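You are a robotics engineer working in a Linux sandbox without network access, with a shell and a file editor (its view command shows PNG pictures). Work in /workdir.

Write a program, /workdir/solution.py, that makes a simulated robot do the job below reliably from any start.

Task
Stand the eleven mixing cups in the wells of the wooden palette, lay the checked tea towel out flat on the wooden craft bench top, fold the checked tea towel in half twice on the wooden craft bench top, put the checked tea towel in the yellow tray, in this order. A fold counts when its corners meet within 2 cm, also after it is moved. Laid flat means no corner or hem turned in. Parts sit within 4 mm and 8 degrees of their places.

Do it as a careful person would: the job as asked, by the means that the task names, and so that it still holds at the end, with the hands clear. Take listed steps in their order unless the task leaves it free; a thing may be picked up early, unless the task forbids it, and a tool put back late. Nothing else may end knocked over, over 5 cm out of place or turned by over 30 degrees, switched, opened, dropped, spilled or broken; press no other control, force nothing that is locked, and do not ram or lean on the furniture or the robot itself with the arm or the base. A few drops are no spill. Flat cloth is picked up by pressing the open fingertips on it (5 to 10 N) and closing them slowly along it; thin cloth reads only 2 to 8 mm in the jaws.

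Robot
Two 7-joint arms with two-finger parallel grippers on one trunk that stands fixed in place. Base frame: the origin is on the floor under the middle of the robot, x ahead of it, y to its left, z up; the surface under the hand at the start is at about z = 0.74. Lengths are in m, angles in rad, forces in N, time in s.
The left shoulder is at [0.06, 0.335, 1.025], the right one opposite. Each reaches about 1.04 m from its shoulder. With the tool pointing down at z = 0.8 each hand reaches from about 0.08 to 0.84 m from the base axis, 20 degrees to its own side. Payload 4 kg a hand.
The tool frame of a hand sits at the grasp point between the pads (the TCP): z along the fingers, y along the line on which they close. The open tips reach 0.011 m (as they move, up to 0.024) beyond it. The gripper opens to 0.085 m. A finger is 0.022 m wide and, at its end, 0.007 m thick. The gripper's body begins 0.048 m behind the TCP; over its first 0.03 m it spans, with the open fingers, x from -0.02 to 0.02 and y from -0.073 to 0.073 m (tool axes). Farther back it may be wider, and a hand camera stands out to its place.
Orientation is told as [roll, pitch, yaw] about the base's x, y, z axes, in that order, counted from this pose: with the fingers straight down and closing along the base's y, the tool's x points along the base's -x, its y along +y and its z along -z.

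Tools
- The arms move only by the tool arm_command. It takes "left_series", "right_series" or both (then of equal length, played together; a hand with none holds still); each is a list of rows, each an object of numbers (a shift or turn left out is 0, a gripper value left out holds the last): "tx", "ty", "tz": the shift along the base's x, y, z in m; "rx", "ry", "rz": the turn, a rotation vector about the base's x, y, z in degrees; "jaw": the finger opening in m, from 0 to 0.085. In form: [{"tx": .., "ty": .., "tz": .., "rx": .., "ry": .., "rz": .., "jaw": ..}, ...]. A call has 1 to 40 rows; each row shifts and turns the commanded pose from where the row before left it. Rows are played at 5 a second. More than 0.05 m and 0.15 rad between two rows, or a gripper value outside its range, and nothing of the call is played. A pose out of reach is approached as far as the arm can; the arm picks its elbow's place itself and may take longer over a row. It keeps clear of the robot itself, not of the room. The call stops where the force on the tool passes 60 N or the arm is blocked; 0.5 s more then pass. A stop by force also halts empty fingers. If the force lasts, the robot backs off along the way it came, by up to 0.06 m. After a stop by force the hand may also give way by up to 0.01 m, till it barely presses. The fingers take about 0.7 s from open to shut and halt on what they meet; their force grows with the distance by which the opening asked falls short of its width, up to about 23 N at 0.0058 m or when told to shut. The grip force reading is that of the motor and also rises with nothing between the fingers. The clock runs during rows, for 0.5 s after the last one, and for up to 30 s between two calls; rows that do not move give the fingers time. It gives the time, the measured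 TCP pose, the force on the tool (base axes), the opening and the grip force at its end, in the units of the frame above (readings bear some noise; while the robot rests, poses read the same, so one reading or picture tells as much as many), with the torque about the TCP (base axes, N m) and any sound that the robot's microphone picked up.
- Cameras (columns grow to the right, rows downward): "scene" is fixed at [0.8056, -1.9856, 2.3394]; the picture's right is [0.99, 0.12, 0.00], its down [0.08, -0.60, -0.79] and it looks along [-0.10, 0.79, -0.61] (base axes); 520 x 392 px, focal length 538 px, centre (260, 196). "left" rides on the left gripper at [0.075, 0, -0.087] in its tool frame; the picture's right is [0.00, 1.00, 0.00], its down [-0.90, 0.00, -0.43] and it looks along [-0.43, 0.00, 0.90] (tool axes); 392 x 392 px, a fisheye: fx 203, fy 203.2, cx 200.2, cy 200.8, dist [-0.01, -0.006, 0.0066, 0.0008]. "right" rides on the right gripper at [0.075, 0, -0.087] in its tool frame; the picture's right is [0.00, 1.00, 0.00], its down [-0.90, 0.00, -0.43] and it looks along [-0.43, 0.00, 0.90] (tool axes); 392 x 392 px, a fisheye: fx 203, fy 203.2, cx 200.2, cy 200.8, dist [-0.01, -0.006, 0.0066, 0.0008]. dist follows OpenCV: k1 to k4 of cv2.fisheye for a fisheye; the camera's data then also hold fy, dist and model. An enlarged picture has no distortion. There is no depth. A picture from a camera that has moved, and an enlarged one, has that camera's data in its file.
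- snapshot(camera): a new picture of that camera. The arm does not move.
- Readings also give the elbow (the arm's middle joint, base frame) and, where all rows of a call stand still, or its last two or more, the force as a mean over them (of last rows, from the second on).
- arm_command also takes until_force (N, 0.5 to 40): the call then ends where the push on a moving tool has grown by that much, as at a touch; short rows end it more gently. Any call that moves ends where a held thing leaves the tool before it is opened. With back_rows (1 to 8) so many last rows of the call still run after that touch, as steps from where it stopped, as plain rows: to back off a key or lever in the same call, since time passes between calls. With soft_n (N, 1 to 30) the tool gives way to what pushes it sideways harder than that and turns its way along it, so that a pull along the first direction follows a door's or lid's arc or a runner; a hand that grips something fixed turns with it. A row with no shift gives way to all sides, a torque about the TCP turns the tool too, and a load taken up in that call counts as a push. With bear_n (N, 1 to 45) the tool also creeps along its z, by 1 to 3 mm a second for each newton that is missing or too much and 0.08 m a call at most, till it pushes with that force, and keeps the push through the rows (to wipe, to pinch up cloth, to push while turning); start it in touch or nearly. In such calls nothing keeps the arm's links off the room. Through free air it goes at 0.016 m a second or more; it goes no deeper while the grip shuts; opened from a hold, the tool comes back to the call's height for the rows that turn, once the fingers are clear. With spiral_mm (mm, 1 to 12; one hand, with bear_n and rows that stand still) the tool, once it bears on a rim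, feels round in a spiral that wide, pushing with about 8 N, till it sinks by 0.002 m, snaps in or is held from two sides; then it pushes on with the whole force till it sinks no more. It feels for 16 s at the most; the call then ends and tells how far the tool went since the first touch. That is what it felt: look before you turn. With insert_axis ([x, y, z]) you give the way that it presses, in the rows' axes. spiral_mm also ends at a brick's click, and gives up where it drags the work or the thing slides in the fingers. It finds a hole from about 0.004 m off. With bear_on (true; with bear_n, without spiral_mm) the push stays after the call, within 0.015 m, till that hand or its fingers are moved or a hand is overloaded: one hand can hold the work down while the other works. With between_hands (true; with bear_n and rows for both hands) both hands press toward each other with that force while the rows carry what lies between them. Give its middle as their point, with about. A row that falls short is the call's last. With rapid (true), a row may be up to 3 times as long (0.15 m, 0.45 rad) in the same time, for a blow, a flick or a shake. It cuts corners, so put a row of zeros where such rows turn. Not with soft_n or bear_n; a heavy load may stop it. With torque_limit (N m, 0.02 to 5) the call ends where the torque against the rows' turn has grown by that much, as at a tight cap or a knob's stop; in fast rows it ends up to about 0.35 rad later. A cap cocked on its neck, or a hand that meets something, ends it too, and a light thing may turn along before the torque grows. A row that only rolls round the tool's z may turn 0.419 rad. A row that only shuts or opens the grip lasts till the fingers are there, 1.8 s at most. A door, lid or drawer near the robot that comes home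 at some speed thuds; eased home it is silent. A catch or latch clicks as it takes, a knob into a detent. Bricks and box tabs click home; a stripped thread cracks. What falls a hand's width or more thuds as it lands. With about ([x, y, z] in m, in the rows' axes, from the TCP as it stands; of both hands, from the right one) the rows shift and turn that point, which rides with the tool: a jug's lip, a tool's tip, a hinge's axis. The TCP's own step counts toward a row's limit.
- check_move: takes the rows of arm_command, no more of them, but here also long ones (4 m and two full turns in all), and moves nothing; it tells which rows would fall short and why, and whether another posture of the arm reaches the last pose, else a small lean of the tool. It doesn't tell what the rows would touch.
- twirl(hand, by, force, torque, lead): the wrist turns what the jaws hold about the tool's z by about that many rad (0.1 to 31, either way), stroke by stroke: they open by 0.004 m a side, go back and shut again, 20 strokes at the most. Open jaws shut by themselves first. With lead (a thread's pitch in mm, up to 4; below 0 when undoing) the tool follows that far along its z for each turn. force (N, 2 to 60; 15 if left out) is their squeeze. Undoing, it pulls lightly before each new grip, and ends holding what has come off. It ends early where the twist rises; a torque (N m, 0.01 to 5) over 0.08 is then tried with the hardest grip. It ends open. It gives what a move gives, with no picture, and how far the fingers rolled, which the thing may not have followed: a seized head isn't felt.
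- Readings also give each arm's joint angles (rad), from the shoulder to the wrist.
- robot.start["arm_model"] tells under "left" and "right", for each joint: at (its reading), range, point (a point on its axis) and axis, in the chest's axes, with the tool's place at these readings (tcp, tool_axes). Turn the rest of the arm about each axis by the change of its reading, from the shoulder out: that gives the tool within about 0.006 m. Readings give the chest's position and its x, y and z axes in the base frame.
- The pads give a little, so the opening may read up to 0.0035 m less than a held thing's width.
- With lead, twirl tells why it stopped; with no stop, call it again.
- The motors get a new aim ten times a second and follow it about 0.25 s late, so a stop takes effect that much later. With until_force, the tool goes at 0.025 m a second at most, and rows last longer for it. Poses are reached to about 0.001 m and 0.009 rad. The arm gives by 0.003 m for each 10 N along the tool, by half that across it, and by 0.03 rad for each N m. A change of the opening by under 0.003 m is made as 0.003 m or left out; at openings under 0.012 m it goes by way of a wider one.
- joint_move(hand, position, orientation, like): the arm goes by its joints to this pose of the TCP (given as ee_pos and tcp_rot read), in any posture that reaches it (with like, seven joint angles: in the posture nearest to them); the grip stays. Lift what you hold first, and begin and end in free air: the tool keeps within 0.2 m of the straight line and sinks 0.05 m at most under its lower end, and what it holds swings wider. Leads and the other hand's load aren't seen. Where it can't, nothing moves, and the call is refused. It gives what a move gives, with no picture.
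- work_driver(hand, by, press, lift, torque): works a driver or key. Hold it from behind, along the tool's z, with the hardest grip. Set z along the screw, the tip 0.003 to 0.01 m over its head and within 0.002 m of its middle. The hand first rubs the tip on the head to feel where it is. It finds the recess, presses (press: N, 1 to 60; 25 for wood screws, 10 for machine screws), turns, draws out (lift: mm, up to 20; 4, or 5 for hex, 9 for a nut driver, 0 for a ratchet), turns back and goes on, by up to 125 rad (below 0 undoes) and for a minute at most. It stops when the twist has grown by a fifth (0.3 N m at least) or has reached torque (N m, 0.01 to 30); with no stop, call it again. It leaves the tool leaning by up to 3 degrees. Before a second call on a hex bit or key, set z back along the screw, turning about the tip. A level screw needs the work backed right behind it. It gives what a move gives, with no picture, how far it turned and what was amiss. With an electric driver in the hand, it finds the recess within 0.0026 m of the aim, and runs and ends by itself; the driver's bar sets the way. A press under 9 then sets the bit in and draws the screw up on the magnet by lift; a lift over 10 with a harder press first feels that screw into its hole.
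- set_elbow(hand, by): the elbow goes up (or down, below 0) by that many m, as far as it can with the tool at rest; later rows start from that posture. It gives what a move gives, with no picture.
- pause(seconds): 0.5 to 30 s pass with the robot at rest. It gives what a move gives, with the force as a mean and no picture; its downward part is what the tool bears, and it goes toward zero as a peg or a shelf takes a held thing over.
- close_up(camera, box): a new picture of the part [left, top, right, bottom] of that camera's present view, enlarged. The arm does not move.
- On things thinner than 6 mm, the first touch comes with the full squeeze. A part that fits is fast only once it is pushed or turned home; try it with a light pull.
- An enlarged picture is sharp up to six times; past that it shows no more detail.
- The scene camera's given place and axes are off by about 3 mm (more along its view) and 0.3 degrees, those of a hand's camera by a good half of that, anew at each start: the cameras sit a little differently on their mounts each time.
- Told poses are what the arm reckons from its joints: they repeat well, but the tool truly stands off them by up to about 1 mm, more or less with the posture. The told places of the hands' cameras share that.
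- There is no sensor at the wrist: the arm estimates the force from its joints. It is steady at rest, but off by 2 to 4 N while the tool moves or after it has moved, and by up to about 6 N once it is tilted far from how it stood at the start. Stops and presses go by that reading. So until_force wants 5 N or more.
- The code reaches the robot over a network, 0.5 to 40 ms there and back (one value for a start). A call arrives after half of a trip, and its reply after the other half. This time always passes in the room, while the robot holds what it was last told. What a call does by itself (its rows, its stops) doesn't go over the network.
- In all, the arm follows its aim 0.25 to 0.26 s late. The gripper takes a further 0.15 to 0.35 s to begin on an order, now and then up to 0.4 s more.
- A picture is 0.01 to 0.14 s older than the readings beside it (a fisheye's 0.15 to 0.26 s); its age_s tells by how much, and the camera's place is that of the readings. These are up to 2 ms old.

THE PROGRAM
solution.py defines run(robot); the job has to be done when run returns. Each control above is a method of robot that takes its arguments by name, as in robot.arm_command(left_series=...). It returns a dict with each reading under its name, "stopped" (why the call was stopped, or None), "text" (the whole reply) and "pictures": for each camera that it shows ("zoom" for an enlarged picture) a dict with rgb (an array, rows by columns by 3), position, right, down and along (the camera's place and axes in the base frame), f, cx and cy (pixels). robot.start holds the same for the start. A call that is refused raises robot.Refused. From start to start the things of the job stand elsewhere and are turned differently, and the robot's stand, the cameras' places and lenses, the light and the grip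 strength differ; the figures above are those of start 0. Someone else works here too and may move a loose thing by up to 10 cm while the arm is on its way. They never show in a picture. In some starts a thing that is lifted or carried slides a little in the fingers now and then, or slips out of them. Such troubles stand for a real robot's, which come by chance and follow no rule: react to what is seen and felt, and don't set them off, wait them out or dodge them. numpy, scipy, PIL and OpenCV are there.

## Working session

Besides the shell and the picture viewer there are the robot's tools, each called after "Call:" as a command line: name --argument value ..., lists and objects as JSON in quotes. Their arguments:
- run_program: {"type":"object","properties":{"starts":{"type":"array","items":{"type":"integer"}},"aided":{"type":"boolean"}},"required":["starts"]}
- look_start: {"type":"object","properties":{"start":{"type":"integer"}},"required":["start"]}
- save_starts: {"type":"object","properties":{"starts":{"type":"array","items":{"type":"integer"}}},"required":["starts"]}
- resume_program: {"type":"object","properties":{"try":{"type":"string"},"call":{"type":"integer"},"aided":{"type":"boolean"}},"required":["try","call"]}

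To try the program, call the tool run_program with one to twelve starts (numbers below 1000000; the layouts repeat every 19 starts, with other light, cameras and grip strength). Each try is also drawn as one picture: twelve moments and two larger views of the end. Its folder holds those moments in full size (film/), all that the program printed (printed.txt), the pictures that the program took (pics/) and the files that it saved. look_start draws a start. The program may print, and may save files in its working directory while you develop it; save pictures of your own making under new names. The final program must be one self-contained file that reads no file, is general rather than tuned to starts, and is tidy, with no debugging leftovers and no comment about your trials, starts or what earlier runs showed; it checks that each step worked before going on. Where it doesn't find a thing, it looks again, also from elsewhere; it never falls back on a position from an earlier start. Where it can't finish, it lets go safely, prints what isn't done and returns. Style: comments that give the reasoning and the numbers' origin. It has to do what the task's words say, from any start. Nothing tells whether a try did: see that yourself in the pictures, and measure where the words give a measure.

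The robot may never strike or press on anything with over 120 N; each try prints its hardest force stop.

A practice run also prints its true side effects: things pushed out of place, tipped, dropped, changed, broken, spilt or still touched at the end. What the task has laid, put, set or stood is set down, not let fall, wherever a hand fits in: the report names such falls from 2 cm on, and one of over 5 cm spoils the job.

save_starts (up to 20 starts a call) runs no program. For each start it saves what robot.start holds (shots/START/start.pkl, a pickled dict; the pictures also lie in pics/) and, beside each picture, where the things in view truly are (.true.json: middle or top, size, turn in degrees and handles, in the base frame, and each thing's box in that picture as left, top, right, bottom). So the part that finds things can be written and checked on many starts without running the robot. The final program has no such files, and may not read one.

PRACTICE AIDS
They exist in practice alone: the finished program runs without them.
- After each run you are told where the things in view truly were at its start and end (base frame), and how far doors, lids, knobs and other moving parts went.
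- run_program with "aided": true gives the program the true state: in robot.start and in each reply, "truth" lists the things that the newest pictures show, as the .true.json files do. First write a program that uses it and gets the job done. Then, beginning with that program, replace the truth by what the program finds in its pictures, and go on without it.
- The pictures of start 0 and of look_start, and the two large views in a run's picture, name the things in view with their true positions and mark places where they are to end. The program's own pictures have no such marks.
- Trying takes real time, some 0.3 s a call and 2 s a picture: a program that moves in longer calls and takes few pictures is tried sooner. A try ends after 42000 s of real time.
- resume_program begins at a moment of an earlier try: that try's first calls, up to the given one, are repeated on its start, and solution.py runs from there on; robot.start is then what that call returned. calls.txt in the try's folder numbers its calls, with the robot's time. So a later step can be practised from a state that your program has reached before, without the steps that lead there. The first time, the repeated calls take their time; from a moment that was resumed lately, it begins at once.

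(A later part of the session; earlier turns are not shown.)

```bash
cd /workdir && cut -c1-260 runs/010_start1/log.txt; ls runs/010_start1/*.jpg
```

```text
[6 16s 31r] green board Rectangle(centre=array([ 0.5573, -0.4268]), angle=0.0, size=(0.3345, 0.2565))
[8 18s 35r] green board Rectangle(centre=array([ 0.5587, -0.4283]), angle=0.0, size=(0.336, 0.258))
[11 21s 41r] yellow tray Rectangle(centre=array([0.546 , 0.1388]), angle=0.0, size=(0.267, 0.2205))
[13 23s 46r] yellow tray Rectangle(centre=array([0.5467, 0.138 ]), angle=0.0, size=(0.2655, 0.2175))
[23 36s 82r] yellow tray Rectangle(centre=array([0.5465, 0.3259]), angle=0.4034847319126129, size=(0.26734194946289064, 0.21633265686035155))
[23 36s 82r] Lane(edge_x=0.3494228983091213, right_y=-0.29325, left_y=0.21499723731708112) Rectangle(centre=array([0.5467, 0.138 ]), angle=0.0, size=(0.27, 0.22)) Rectangle(centre=array([0.5465, 0.3259]), angle=0.4034847319126129, size=(0.27, 0.22))
[29 39s 94r] look [([0.791, -0.209], 0, 0.42)] hems []
[29 39s 94r]   TRUE  [[0.622, -0.179, 0.741], [0.564, -0.06, 0.741], [0.603, -0.065, 0.759], [0.772, -0.184, 0.741]] 0.29 0.791
[29 39s 94r]   VARIANT size0 (0.05, 0.046)
[29 39s 94r] == unravel
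[34 52s 177r] pinched [('right', array([ 0.7529, -0.1964]), 0.0031, array([-0.8,  4. ,  8.5]), 0.7654)]
[35 52s 190r]   lifted [0.0031]
[36 57s 244r]   TRUE hang [[0.732, 0.111, 1.049], [0.765, 0.089, 0.869], [0.805, 0.093, 0.945], [0.741, 0.071, 1.25]] 0.12 1.28
[43 64s 363r] look [([0.596, -0.175], 0, 0.21), ([0.554, 0.003], 1, 0.35)] hems []
[43 64s 363r]   TRUE  [[0.455, -0.184, 0.741], [0.555, 0.008, 0.741], [0.525, -0.102, 0.741], [0.379, -0.28, 0.921]] 0.31 0.95
[47 74s 542r] pinched [('left', array([ 0.5384, -0.0339]), 0.0019, array([0.6, 1.2, 9.4]), 0.7655)]
[48 75s 557r]   lifted [0.0019]
[50 82s 694r]   !! arm_command stopped in row 16 (left hand): the force on the tool changed by as much as was asked; the commanded pose now l
[50 82s 694r]   stretched 0.4341 [ 0.7 -3.6  0.8] [-1.3  3.6  0.8]
[50 82s 694r]   TRUE  [[0.316, -0.036, 0.972], [0.31, 0.253, 1.144], [0.301, 0.045, 0.954], [0.329, -0.239, 1.133]] 0.17 1.171
[50 82s 694r]   VARIANT lay 0
[51 87s 761r]   TRUE laid [[0.516, -0.087, 0.741], [0.683, 0.21, 0.761], [0.517, 0.007, 0.743], [0.7, -0.273, 0.749]] 0.45 0.79
[59 93s 794r] look [([0.513, -0.083], 2, 0.08), ([0.514, 0.016], 0, 0.24)] hems [5.7, 7.5]
[59 93s 794r]   TRUE  [[0.515, -0.08, 0.741], [0.725, 0.212, 0.752], [0.514, 0.018, 0.743], [0.702, -0.249, 0.741]] 0.51 0.77
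[59 93s 794r]   VARIANT size0 (0.05, 0.046)
[60 93s 796r] == by hem 0.312 -1 [(0.055, 0.0), (0.05, 0.046)]
[63 104s 856r] pinched [('left', array([0.7219, 0.1735]), 0.0015, array([-2.5,  1.9,  8.5]), 0.7657), ('right', array([ 0.54  , -0.0847]), 0.0028, array([-1.3,  2.8,  8.3]), 0.7654)]
[64 104s 870r]   lifted [0.0015, 0.0028]
[66 111s 983r]   !! arm_command stopped in row 8 (left hand): the force on the tool changed by as much as was asked; the commanded pose now li
[66 111s 983r]   stretched 0.3514 [-0.5 -1.7  0.2] [-0.6  3.   0.7]
[66 111s 983r]   TRUE  [[0.84, -0.188, 1.128], [0.813, 0.197, 1.139], [0.843, 0.181, 0.875], [0.836, -0.184, 0.897]] 0.1 1.155
[66 111s 983r]   VARIANT lay 1
[67 117s 1066r]   TRUE laid [[0.379, -0.184, 0.75], [0.367, 0.193, 0.777], [0.614, 0.194, 0.741], [0.614, -0.196, 0.741]] 0.8 0.782
[75 122s 1107r] look [([0.611, 0.191], 0, 0.05), ([0.615, -0.198], 1, 0.08), ([0.352, 0.195], 1, 0.36)] hems [5.0, 8.0, 8.0, 5.0]
[75 122s 1107r]   TRUE  [[0.371, -0.184, 0.741], [0.33, 0.193, 0.724], [0.614, 0.194, 0.741], [0.614, -0.196, 0.741]] 0.88 0.768
[75 122s 1107r]   VARIANT size0 (0.05, 0.058)
[76 122s 1109r] == smooth 8.0 [ 0.0806 -0.0539]
[80 131s 1173r] slid [array([-2.1,  2.8,  7.1]), array([-2.5,  3. ,  7.2])]
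[87 134s 1194r] look [([0.692, 0.139], 0, 0.05), ([0.689, -0.25], 1, 0.08), ([0.4, 0.156], 1, 0.1), ([0.395, -0.237], 2, 0.1)] hems [8.0, 6.0, 6.0, 8.0, 6.0, 8.0, 8.0, 6.0]
[87 134s 1194r]   TRUE  [[0.398, -0.233, 0.744], [0.402, 0.157, 0.741], [0.695, 0.141, 0.741], [0.687, -0.248, 0.741]] 0.98 0.749
[87 134s 1194r] sides [0.2926 0.2951 0.3883 0.3931] 1.0018
[87 134s 1194r] FLAT
[87 134s 1194r] == fold 1
[87 134s 1194r]   VARIANT size1 (0.04, 0.048)
[88 134s 1197r]   VARIANT release (0, 0.05)
[91 142s 1254r] pinched [('left', array([0.6643, 0.1219]), 0.0031, array([3.8, 1.3, 9. ]), 0.7657), ('right', array([ 0.6616, -0.2324]), 0.0025, array([1. , 0.7, 9.7]), 0.7655)]
[92 144s 1273r]   lifted [0.0025, 0.0025]
[93 147s 1329r]   targets [array([0.4001, 0.1389]), array([ 0.3949, -0.2201])] tips [array([0.4482, 0.1388, 0.7558]), array([ 0.443 , -0.2206,  0.7564])] [0.0025, 0.0025]
[95 147s 1334r]   TRUE before release [[0.402, -0.235, 0.743], [0.397, 0.157, 0.741], [0.46, 0.159, 0.745], [0.452, -0.234, 0.744]] 0.49 0.77
[105 155s 1400r] look [([0.542, 0.156], 1, 0.09), ([0.536, -0.247], 2, 0.09), ([0.4, -0.235], 2, 0.39), ([0.396, 0.152], 1, 0.4)] hems [2.0, 2.0, 8.0, 8.0]
[105 155s 1400r]   TRUE  [[0.401, -0.234, 0.744], [0.397, 0.157, 0.741], [0.462, 0.158, 0.745], [0.451, -0.236, 0.745]] 0.49 0.759
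[105 155s 1400r] == fold 2 Rectangle(centre=array([ 0.4714, -0.0428]), angle=-89.64190608263016, size=(0.40965451049804685, 0.14969085693359374))
[105 155s 1400r]   VARIANT size2 (0.045, 0.042)
[105 155s 1400r]   VARIANT off2 0
[105 155s 1400r]   VARIANT release (25, 0)
[108 163s 1478r] pinched [('left', array([0.4703, 0.1425]), 0.0081, array([-0.7,  4.6,  8.7]), 0.7666)]
[109 164s 1501r]   lifted [0.004]
[110 170s 1561r]   targets [array([ 0.4727, -0.2476])] tips [array([ 0.4326, -0.1412,  0.7599])] [0.004]
[112 170s 1565r]   TRUE before release [[0.4, -0.234, 0.745], [0.379, -0.148, 0.762], [0.424, -0.141, 0.763], [0.451, -0.233, 0.748]] 0.26 0.781
[120 177s 1642r] look [([0.533, -0.244], 2, 0.09), ([0.394, -0.022], 1, 0.14), ([0.542, -0.045], 1, 0.4)] hems [4.3, 3.2, 2.5, 4.1]
[120 177s 1642r]   TRUE  [[0.397, -0.23, 0.746], [0.372, -0.162, 0.755], [0.42, -0.208, 0.761], [0.448, -0.231, 0.748]] 0.27 0.784
[130 193s 1700r] yellow tray Rectangle(centre=array([0.5453, 0.1375]), angle=0.6295986175537109, size=(0.2661267700195312, 0.21664625549316407))
[130 193s 1700r] == carry Rectangle(centre=array([ 0.4566, -0.135 ]), angle=84.36931610107422, size=(0.20979971313476561, 0.17266989135742186))
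[130 193s 1700r]   VARIANT size3 (0.055, 0.05)
[133 199s 1773r] pinched [('left', array([ 0.4646, -0.053 ]), 0.0077, array([-0.7,  5.1,  9.3]), 0.7686)]
[134 201s 1806r]   lifted [0.0071]
[136 203s 1848r]   TRUE hanging [[0.405, -0.036, 0.743], [0.375, -0.107, 0.824], [0.416, -0.076, 0.792], [0.423, -0.086, 0.756]] 0.08 0.968
[138 210s 1956r]   TRUE laid [[0.425, 0.148, 0.745], [0.478, 0.222, 0.753], [0.46, 0.187, 0.748], [0.433, 0.167, 0.752]] 0.23 0.788
[146 214s 1990r] look [([0.627, 0.06], 0, 0.26), ([0.475, 0.22], 1, 0.32), ([0.421, 0.07], 2, 0.42)] hems []
[146 214s 1990r]   TRUE  [[0.424, 0.148, 0.745], [0.476, 0.222, 0.753], [0.459, 0.187, 0.748], [0.432, 0.167, 0.752]] 0.24 0.787
runs/010_start1/v001_towel_29.jpg
runs/010_start1/v002_towel_43.jpg
runs/010_start1/v003_towel_59.jpg
runs/010_start1/v004_towel_75.jpg
runs/010_start1/v005_towel_87.jpg
runs/010_start1/v006_held_94.jpg
runs/010_start1/v007_scene_95.jpg
runs/010_start1/v008_towel_105.jpg
runs/010_start1/v009_held_111.jpg
runs/010_start1/v010_scene_112.jpg
runs/010_start1/v011_towel_120.jpg
runs/010_start1/v012_scene_136.jpg
runs/010_start1/v013_towel_146.jpg
```

```bash
cd /workdir; python3 dev/flow.py 0.6 runs/010_start1/v00[3-9]*.jpg runs/010_start1/v01*.jpg
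```

```text
(474, 1689, 3)
```

View /workdir/view/m.jpg

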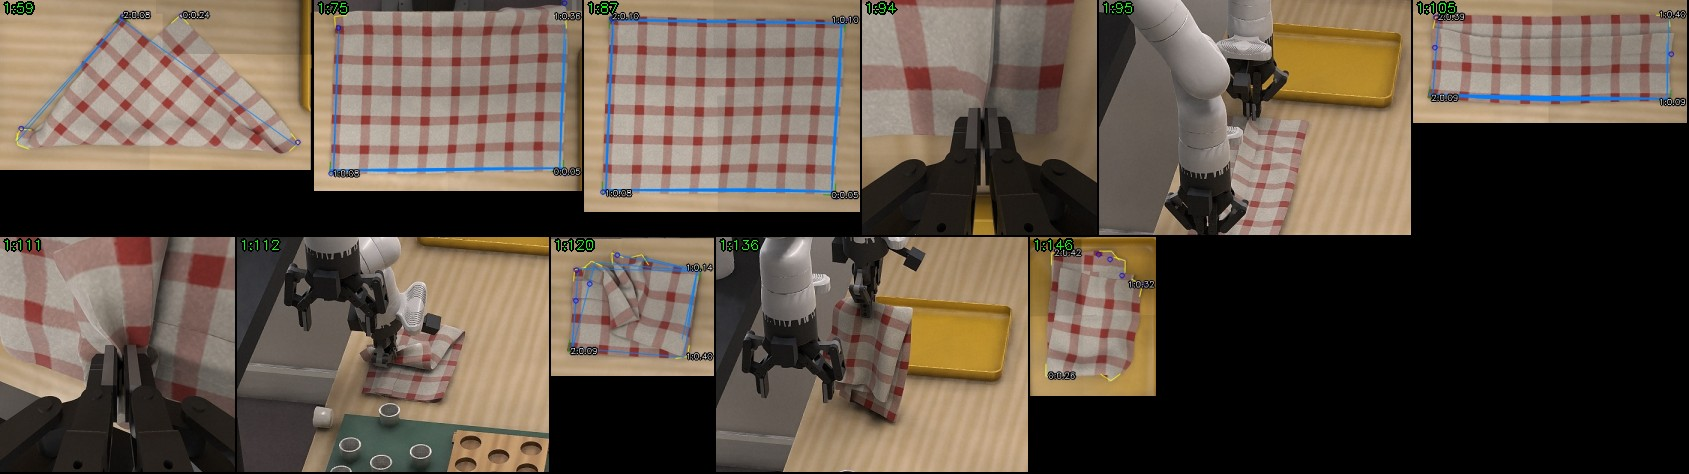

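```bash
cd /workdir && for s in 2 11 0; do echo == $s; sed -n '/FLAT/,$p' runs/010_start$s/log.txt | cut -c1-220; done; python3 dev/flow.py 1.0 runs/010_start1/v00[678]*.jpg / $(ls runs/010_start2/v*.jpg | tail -4) / $(ls runs/010_start11/v*.jpg | tail -8|head -3)
```

```text
== 2
[86 134s 1175r] FLAT
[86 134s 1175r] == fold 1
[86 134s 1175r]   VARIANT size1 (0.04, 0.037)
[87 134s 1177r]   VARIANT release (25, 0)
[90 142s 1233r] pinched [('left', array([0.6622, 0.0705]), 0.0025, array([2.7, 2.1, 9.4]), 0.7654), ('right', array([ 0.6587, -0.2815]), 0.0025, array([2.3, 1.8, 8.4]), 0.7657)]
[91 143s 1250r]   lifted [0.0025, 0.0025]
[92 147s 1308r]   targets [array([0.3912, 0.0876]), array([ 0.3863, -0.2721])] tips [array([0.4286, 0.0872, 0.7556]), array([ 0.4236, -0.2725,  0.7569])] [0.0025, 0.0025]
[94 147s 1313r]   TRUE before release [[0.395, -0.296, 0.743], [0.389, 0.095, 0.741], [0.43, 0.107, 0.755], [0.433, -0.28, 0.753]] 0.49 0.769
[102 152s 1354r] look [([0.52, -0.302], 2, 0.21), ([0.532, 0.099], 0, 0.25), ([0.391, 0.092], 1, 0.43)] hems []
[102 152s 1354r]   TRUE  [[0.395, -0.296, 0.741], [0.388, 0.094, 0.742], [0.447, 0.105, 0.746], [0.415, -0.284, 0.757]] 0.49 0.762
[102 152s 1354r] == fold 2 Rectangle(centre=array([ 0.4631, -0.0964]), angle=-89.27015691995621, size=(0.4161000061035156, 0.14652951049804688))
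[102 152s 1354r]   VARIANT size2 (0.04, 0.049)
[102 152s 1354r]   VARIANT off2 0.025
[102 152s 1354r]   VARIANT release (25, 0.05)
[105 160s 1453r] pinched [('left', array([0.4358, 0.0823]), 0.0064, array([ 1.1,  4.8, 10. ]), 0.767)]
[106 161s 1468r]   lifted [0.0064]
[107 168s 1543r]   !! arm_command  left hand out of reach, approached as far as the arm can: row 19 (row 19: the arm would meet the other arm; short by 0.008 m and 0.0 rad)
[107 168s 1543r] END Trouble('left hand out of reach, approached as far as the arm can: row 19 (row 19: the arm would meet the other arm; short by 0.008 m and 0.0 rad)')
== 11
[141 199s 1685r] FLAT
[141 199s 1685r] == fold 1
[141 199s 1685r]   VARIANT size1 (0.04, 0.037)
[142 199s 1687r]   VARIANT release (25, 0.05)
[145 207s 1739r] pinched [('left', array([0.6641, 0.0726]), 0.0036, array([2.7, 0.1, 8.7]), 0.7657), ('right', array([ 0.6644, -0.288 ]), 0.0029, array([1.1, 0.3, 8.1]), 0.7657)]
[146 208s 1754r]   lifted [0.0029, 0.0029]
[147 212s 1814r]   targets [array([0.3851, 0.0713]), array([ 0.3874, -0.29  ])] tips [array([0.4223, 0.0725, 0.7561]), array([ 0.4242, -0.2891,  0.7562])] [0.0029, 0.0029]
[149 212s 1816r]   TRUE before release [[0.391, -0.3, 0.741], [0.388, 0.095, 0.741], [0.424, 0.094, 0.755], [0.425, -0.3, 0.758]] 0.52 0.77
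[159 220s 1871r] look [([0.388, -0.311], 1, 0.1), ([0.536, -0.312], 2, 0.11), ([0.533, 0.093], 1, 0.11), ([0.389, 0.09], 0, 0.22)] hems [8.0, 3.0, 3.0, 8.0, 8.0, 3.0]
[159 220s 1871r]   TRUE  [[0.39, -0.299, 0.741], [0.388, 0.095, 0.741], [0.403, 0.092, 0.76], [0.397, -0.302, 0.754]] 0.52 0.76
[159 220s 1871r] == fold 2 Rectangle(centre=array([ 0.4612, -0.11  ]), angle=-89.44375336170197, size=(0.40622357177734375, 0.14929393005371094))
[159 220s 1871r]   VARIANT size2 (0.045, 0.042)
[159 220s 1871r]   VARIANT off2 0.025
[159 220s 1871r]   VARIANT release (0, 0)
[162 228s 1933r] pinched [('left', array([0.4344, 0.0734]), 0.005, array([0.4, 1.7, 9.5]), 0.7658)]
[163 229s 1946r]   lifted [0.005]
[164 234s 2035r]   targets [array([ 0.4382, -0.3133])] tips [array([ 0.4374, -0.271 ,  0.7556])] [0.005]
[166 234s 2037r]   TRUE before release [[0.389, -0.299, 0.741], [0.4, -0.25, 0.762], [0.422, -0.261, 0.778], [0.396, -0.301, 0.753]] 0.25 0.778
[174 240s 2069r] look [([0.536, -0.122], 1, 0.18), ([0.381, -0.126], 2, 0.25), ([0.384, -0.314], 1, 0.34)] hems [3.8, 3.0]
[174 240s 2069r]   TRUE  [[0.389, -0.299, 0.741], [0.394, -0.3, 0.764], [0.419, -0.314, 0.749], [0.393, -0.302, 0.749]] 0.25 0.769
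[184 255s 2117r] yellow tray Rectangle(centre=array([0.5133, 0.1164]), angle=27.89727020263672, size=(0.26770974731445313, 0.21803569030761719))
[184 255s 2117r] == carry Rectangle(centre=array([ 0.4596, -0.2215]), angle=-88.93908822536469, size=(0.2022431182861328, 0.15762115478515626))
[184 255s 2117r]   VARIANT size3 (0.045, 0.057)
[187 263s 2203r] pinched [('left', array([ 0.4584, -0.1549]), 0.0036, array([-2. ,  1.7,  9.7]), 0.7672)]
[188 265s 2228r]   lifted [0.0022]
[190 267s 2266r]   TRUE hanging [[0.403, -0.247, 0.741], [0.425, -0.229, 0.79], [0.445, -0.244, 0.741], [0.421, -0.252, 0.753]] 0.1 0.937
[192 273s 2366r]   TRUE laid [[0.368, 0.102, 0.766], [0.424, 0.107, 0.755], [0.373, 0.024, 0.76], [0.356, 0.061, 0.757]] 0.27 0.788
[200 276s 2399r] look [] hems []
[200 276s 2399r]   TRUE  [[0.368, 0.102, 0.766], [0.423, 0.107, 0.754], [0.373, 0.024, 0.761], [0.356, 0.061, 0.758]] 0.28 0.782
== 0
[113 170s 1474r] FLAT
[113 170s 1474r] == fold 1
[113 170s 1474r]   VARIANT size1 (0.03, 0.039)
[114 170s 1477r]   VARIANT release (0, 0)
[117 179s 1522r] pinched [('left', array([0.7516, 0.1676]), 0.0012, array([2.8, 1.4, 8.7]), 0.7659), ('right', array([ 0.7526, -0.088 ]), 0.002, array([ 2.1, -1.3,  7.9]), 0.7669)]
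[117 179s 1522r] END Slipped('the left hand holds no cloth')
(1182, 1838, 3)
```

View /workdir/view/m.jpg

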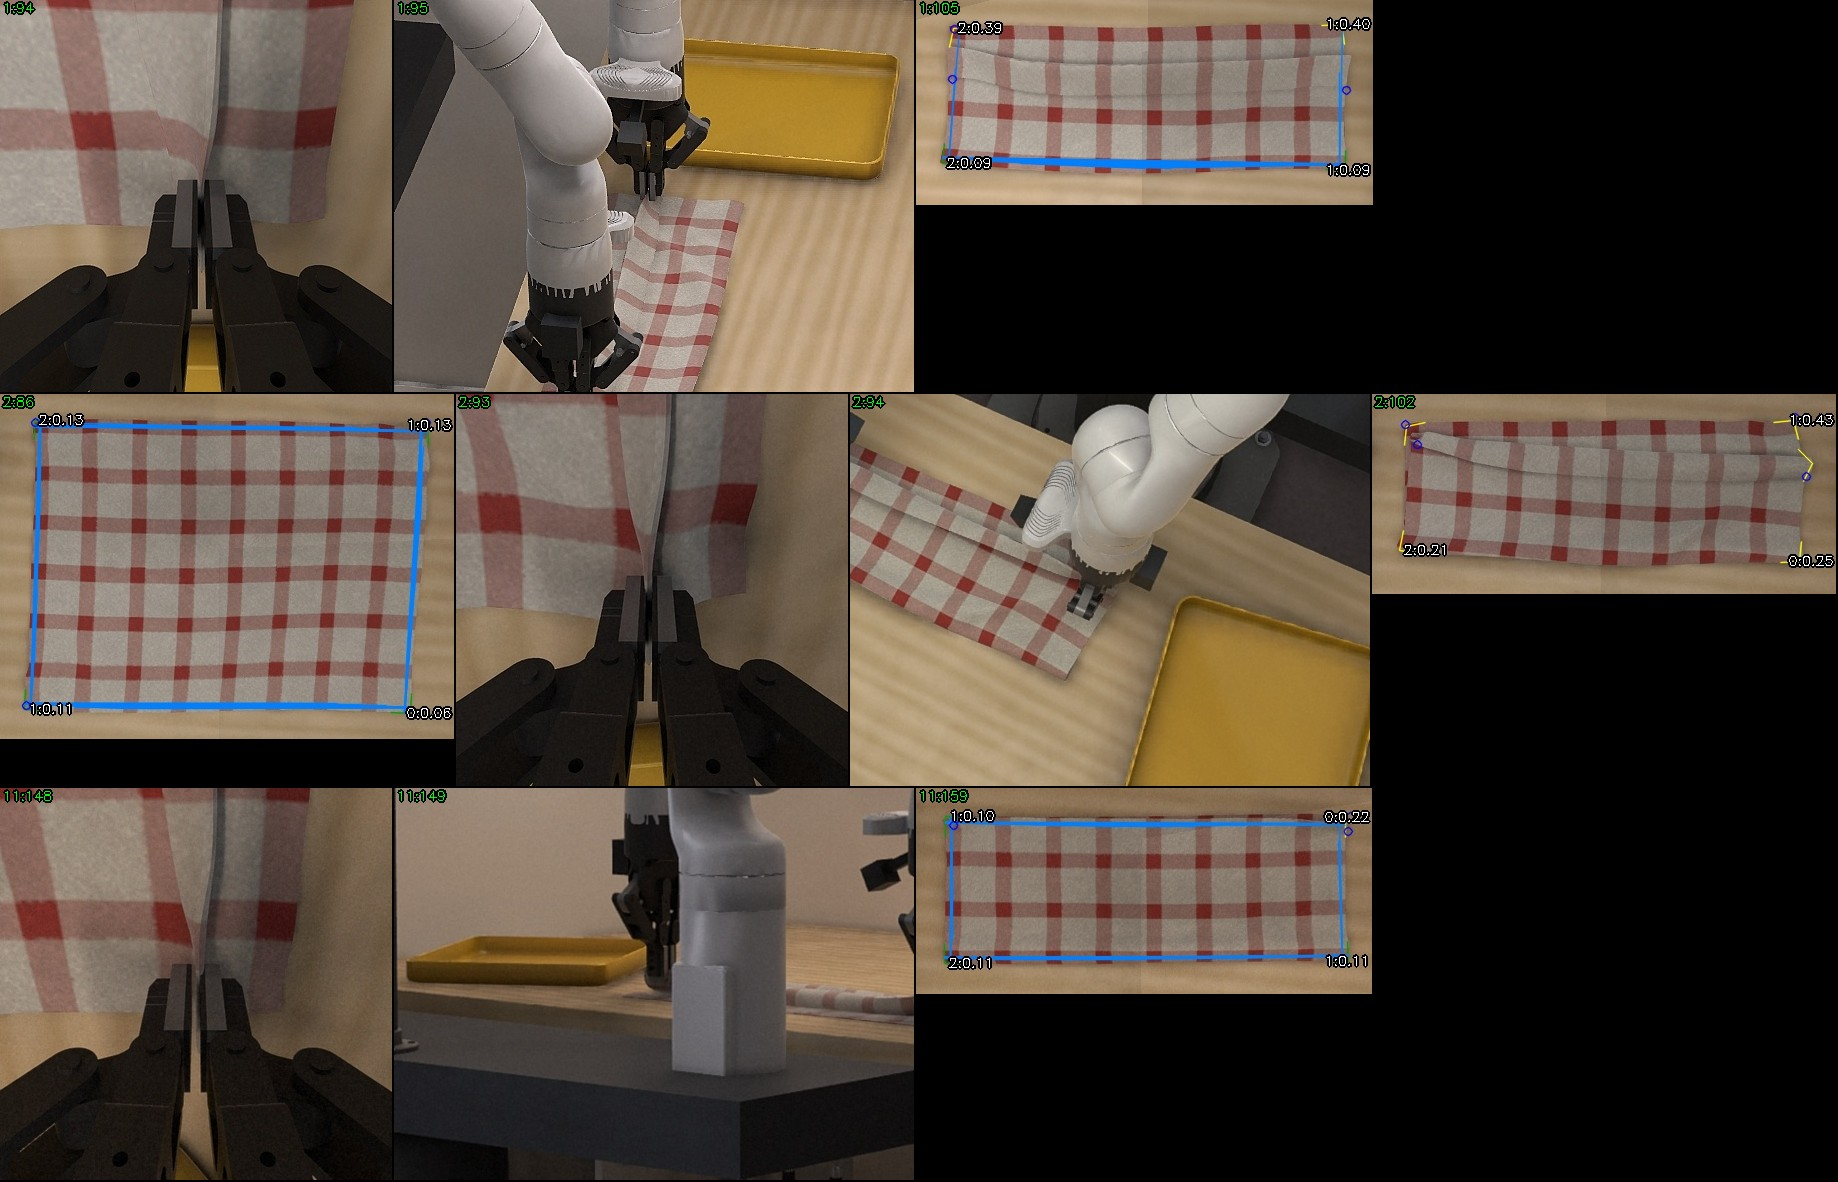

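```bash
cd /workdir && python3 dev/flow.py 0.55 $(ls runs/010_start4/v*.jpg | tail -6) / $(ls runs/010_start5/v*.jpg | tail -6) / $(ls runs/010_start7/v*.jpg | tail -8|head -7) / $(ls runs/010_start9/v*.jpg | tail -7) / $(ls runs/010_start12/v*.jpg | tail -7); for s in 4 5 7 9 12; do echo == $s; grep -E "TRUE  |sides|== |VARIANT lay" runs/010_start$s/log.txt | tail -n +7| cut -c1-170; done
```

```text
(984, 1821, 3)
== 4
[60 95s 817r] == by hem 0.309 -1 [(0.055, 0.0), (0.05, 0.058)]
[66 113s 1003r]   TRUE  [[0.852, -0.184, 1.115], [0.86, 0.203, 1.142], [0.784, 0.17, 0.956], [0.838, -0.164, 0.898]] 0.13 1.162
[66 113s 1003r]   VARIANT lay 0
[75 123s 1108r]   TRUE  [[0.402, -0.183, 0.741], [0.379, 0.2, 0.748], [0.589, 0.217, 0.741], [0.638, -0.173, 0.748]] 0.82 0.768
[76 123s 1109r] == smooth 8.0 [ 0.1166 -0.0362]
[87 135s 1211r]   TRUE  [[0.472, -0.203, 0.741], [0.461, 0.19, 0.745], [0.707, 0.182, 0.741], [0.706, -0.21, 0.741]] 0.88 0.756
[88 135s 1213r] == by hem 0.354 1 [(0.05, 0.046), (0.05, 0.046)]
[93 150s 1371r]   VARIANT lay 1
[102 162s 1514r]   TRUE  [[0.496, -0.198, 0.741], [0.489, 0.196, 0.741], [0.781, 0.196, 0.741], [0.761, -0.183, 0.749]] 0.98 0.761
[103 162s 1516r] == smooth 8.0 [-0.0753 -0.0163]
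[114 174s 1567r]   TRUE  [[0.418, -0.213, 0.741], [0.414, 0.18, 0.741], [0.709, 0.182, 0.741], [0.699, -0.209, 0.744]] 0.99 0.754
[115 174s 1569r] == by hem 0.354 1 [(0.05, 0.058), (0.05, 0.058)]
[120 190s 1735r]   VARIANT lay 0
[129 201s 1842r]   TRUE  [[0.482, -0.206, 0.741], [0.466, 0.19, 0.741], [0.755, 0.197, 0.741], [0.732, -0.184, 0.741]] 0.95 0.764
[130 201s 1843r] == smooth 8.0 [-0.06   -0.0096]
[141 213s 1917r]   TRUE  [[0.409, -0.214, 0.741], [0.406, 0.18, 0.741], [0.701, 0.183, 0.741], [0.696, -0.211, 0.741]] 0.99 0.75
== 5
[60 98s 851r] == by hem 0.306 -1 [(0.055, 0.0), (0.05, 0.058)]
[66 114s 1016r]   TRUE  [[0.824, -0.165, 1.114], [0.818, 0.211, 1.135], [0.817, 0.193, 0.912], [0.839, -0.152, 0.887]] 0.12 1.159
[66 114s 1016r]   VARIANT lay 1
[75 124s 1148r]   TRUE  [[0.378, -0.166, 0.741], [0.362, 0.2, 0.764], [0.576, 0.227, 0.741], [0.606, -0.165, 0.742]] 0.83 0.778
[76 124s 1149r] == smooth 8.0 [ 0.1036 -0.0885]
[87 136s 1230r]   TRUE  [[0.45, -0.235, 0.741], [0.413, 0.143, 0.741], [0.682, 0.141, 0.741], [0.681, -0.25, 0.742]] 0.87 0.76
[88 136s 1232r] == by hem 0.35 1 [(0.05, 0.058), (0.05, 0.058)]
[93 149s 1420r]   VARIANT lay 0
[102 160s 1526r]   TRUE  [[0.456, -0.197, 0.741], [0.459, 0.198, 0.741], [0.698, 0.194, 0.741], [0.737, -0.192, 0.741]] 0.89 0.765
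[103 160s 1529r] == smooth 8.0 [-0.0699 -0.0563]
[114 172s 1610r]   TRUE  [[0.388, -0.249, 0.741], [0.39, 0.144, 0.741], [0.675, 0.14, 0.741], [0.678, -0.251, 0.741]] 0.98 0.751
[115 172s 1613r] == by hem 0.351 1 [(0.05, 0.046), (0.05, 0.046)]
[120 185s 1735r]   VARIANT lay 1
[129 197s 1848r]   TRUE  [[0.47, -0.209, 0.741], [0.459, 0.187, 0.741], [0.738, 0.188, 0.741], [0.716, -0.194, 0.741]] 0.91 0.768
[130 197s 1850r] == smooth 8.0 [-0.0723 -0.05  ]
[141 208s 1918r]   TRUE  [[0.388, -0.255, 0.741], [0.387, 0.138, 0.741], [0.679, 0.141, 0.741], [0.678, -0.254, 0.741]] 1.0 0.747
== 7
[60 97s 805r] == smooth 8.0 [-0.0625 -0.0988]
[71 111s 895r]   TRUE  [[0.382, -0.265, 0.743], [0.382, 0.124, 0.744], [0.586, 0.11, 0.741], [0.66, -0.201, 0.741]] 0.86 0.764
[72 111s 898r] == by hem 0.355 -1 [(0.05, 0.058), (0.05, 0.058)]
[77 127s 1031r]   VARIANT lay 1
[86 139s 1171r]   TRUE  [[0.351, -0.195, 0.741], [0.352, 0.197, 0.741], [0.597, 0.191, 0.741], [0.579, -0.184, 0.741]] 0.88 0.77
[87 139s 1175r] == smooth 8.0 [ 0.0796 -0.0528]
[98 151s 1252r]   TRUE  [[0.379, -0.24, 0.742], [0.413, 0.152, 0.742], [0.678, 0.142, 0.741], [0.659, -0.232, 0.741]] 0.96 0.764
[99 151s 1254r] == by hem 0.351 1 [(0.05, 0.046), (0.05, 0.046)]
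[104 165s 1396r]   VARIANT lay 0
[113 174s 1488r]   TRUE  [[0.448, -0.202, 0.742], [0.448, 0.195, 0.741], [0.738, 0.195, 0.741], [0.724, -0.188, 0.741]] 0.97 0.755
[114 174s 1490r] == smooth 8.0 [-0.0645 -0.0494]
[125 185s 1533r]   TRUE  [[0.393, -0.238, 0.742], [0.385, 0.146, 0.741], [0.677, 0.164, 0.741], [0.67, -0.221, 0.741]] 0.99 0.75
[126 185s 1534r] == by hem 0.358 1 [(0.05, 0.058), (0.05, 0.058)]
[131 200s 1711r]   VARIANT lay 1
[140 210s 1831r]   TRUE  [[0.464, -0.211, 0.742], [0.451, 0.184, 0.741], [0.699, 0.193, 0.741], [0.703, -0.186, 0.754]] 0.89 0.77
[141 210s 1832r] == smooth 8.0 [-0.0665 -0.046 ]
[152 222s 1900r]   TRUE  [[0.385, -0.255, 0.742], [0.385, 0.14, 0.741], [0.678, 0.145, 0.741], [0.665, -0.235, 0.741]] 1.0 0.746
[153 222s 1901r] == by hem 0.356 -1 [(0.04, 0.049), (0.04, 0.049)]
[158 234s 2041r]   VARIANT lay 0
[167 245s 2128r]   TRUE  [[0.376, -0.199, 0.741], [0.377, 0.195, 0.741], [0.616, 0.198, 0.741], [0.601, -0.185, 0.741]] 0.9 0.752
== 9
[60 89s 699r] == by hem 0.3 -1 [(0.05, 0.058), (0.05, 0.058)]
[65 104s 808r]   VARIANT lay 1
[74 114s 924r]   TRUE  [[0.32, -0.167, 0.745], [0.377, 0.207, 0.741], [0.56, 0.223, 0.741], [0.598, -0.168, 0.741]] 0.79 0.783
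[75 114s 927r] == smooth 8.0 [ 0.1132 -0.084 ]
[86 124s 999r]   TRUE  [[0.378, -0.233, 0.742], [0.419, 0.143, 0.741], [0.675, 0.142, 0.741], [0.673, -0.251, 0.741]] 0.9 0.767
[87 124s 1002r] == by hem 0.352 1 [(0.04, 0.049), (0.04, 0.049)]
[92 137s 1112r]   VARIANT lay 0
[101 148s 1231r]   TRUE  [[0.444, -0.197, 0.742], [0.447, 0.199, 0.741], [0.7, 0.194, 0.741], [0.716, -0.189, 0.741]] 0.89 0.766
[102 148s 1233r] == smooth 8.0 [-0.0641 -0.0571]
[113 161s 1309r]   TRUE  [[0.381, -0.253, 0.742], [0.381, 0.144, 0.741], [0.62, 0.141, 0.741], [0.677, -0.239, 0.741]] 0.9 0.759
[114 161s 1311r] == by hem 0.357 -1 [(0.05, 0.046), (0.05, 0.046)]
[119 176s 1505r]   VARIANT lay 1
[128 187s 1587r]   TRUE  [[0.337, -0.198, 0.742], [0.356, 0.191, 0.741], [0.593, 0.196, 0.744], [0.595, -0.2, 0.741]] 0.87 0.77
[129 187s 1589r] == smooth 8.0 [ 0.0783 -0.0524]
[140 196s 1673r]   TRUE  [[0.379, -0.252, 0.741], [0.376, 0.143, 0.741], [0.669, 0.143, 0.744], [0.672, -0.253, 0.741]] 1.0 0.745
[141 196s 1676r] == by hem 0.359 1 [(0.05, 0.058), (0.05, 0.058)]
[146 211s 1803r]   VARIANT lay 0
[155 222s 1900r]   TRUE  [[0.438, -0.195, 0.741], [0.439, 0.202, 0.741], [0.687, 0.199, 0.741], [0.682, -0.192, 0.741]] 0.9 0.755
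== 12
[58 88s 732r] == by hem 0.308 -1 [(0.055, 0.0), (0.04, 0.049)]
[64 106s 875r]   TRUE  [[0.827, -0.188, 1.113], [0.818, 0.189, 1.137], [0.74, 0.085, 0.972], [0.821, -0.166, 0.885]] 0.16 1.155
[64 106s 875r]   VARIANT lay 0
[73 116s 1005r]   TRUE  [[0.375, -0.183, 0.741], [0.33, 0.185, 0.741], [0.499, 0.221, 0.741], [0.614, -0.15, 0.743]] 0.77 0.775
[74 116s 1006r] == smooth 6.0 [ 0.1352 -0.0078]
[85 129s 1085r]   TRUE  [[0.493, -0.163, 0.741], [0.497, 0.21, 0.747], [0.695, 0.229, 0.741], [0.753, -0.154, 0.743]] 0.82 0.773
[86 129s 1087r] == by hem 0.305 -1 [(0.05, 0.058), (0.05, 0.058)]
[91 143s 1262r]   VARIANT lay 1
[100 154s 1425r]   TRUE  [[0.36, -0.175, 0.746], [0.342, 0.174, 0.753], [0.571, 0.227, 0.741], [0.58, -0.167, 0.743]] 0.8 0.767
[101 154s 1427r] == smooth 8.0 [ 0.0964 -0.0389]
[112 165s 1512r]   TRUE  [[0.419, -0.207, 0.741], [0.398, 0.177, 0.753], [0.678, 0.188, 0.741], [0.676, -0.205, 0.743]] 0.95 0.756
[113 165s 1514r] == by hem 0.355 1 [(0.04, 0.049), (0.04, 0.049)]
[118 179s 1638r]   VARIANT lay 0
[127 189s 1749r]   TRUE  [[0.449, -0.207, 0.741], [0.458, 0.182, 0.753], [0.69, 0.192, 0.741], [0.718, -0.195, 0.742]] 0.88 0.766
[128 189s 1751r] == smooth 8.0 [-0.0626 -0.0005]
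[139 201s 1846r]   TRUE  [[0.389, -0.209, 0.741], [0.4, 0.178, 0.751], [0.649, 0.189, 0.741], [0.682, -0.202, 0.742]] 0.95 0.76
[140 201s 1848r] == by hem 0.359 -1 [(0.04, 0.049), (0.04, 0.049)]
[145 215s 1988r]   VARIANT lay 1
[154 226s 2097r]   TRUE  [[0.331, -0.198, 0.741], [0.339, 0.174, 0.756], [0.605, 0.195, 0.741], [0.599, -0.202, 0.743]] 0.91 0.767
```

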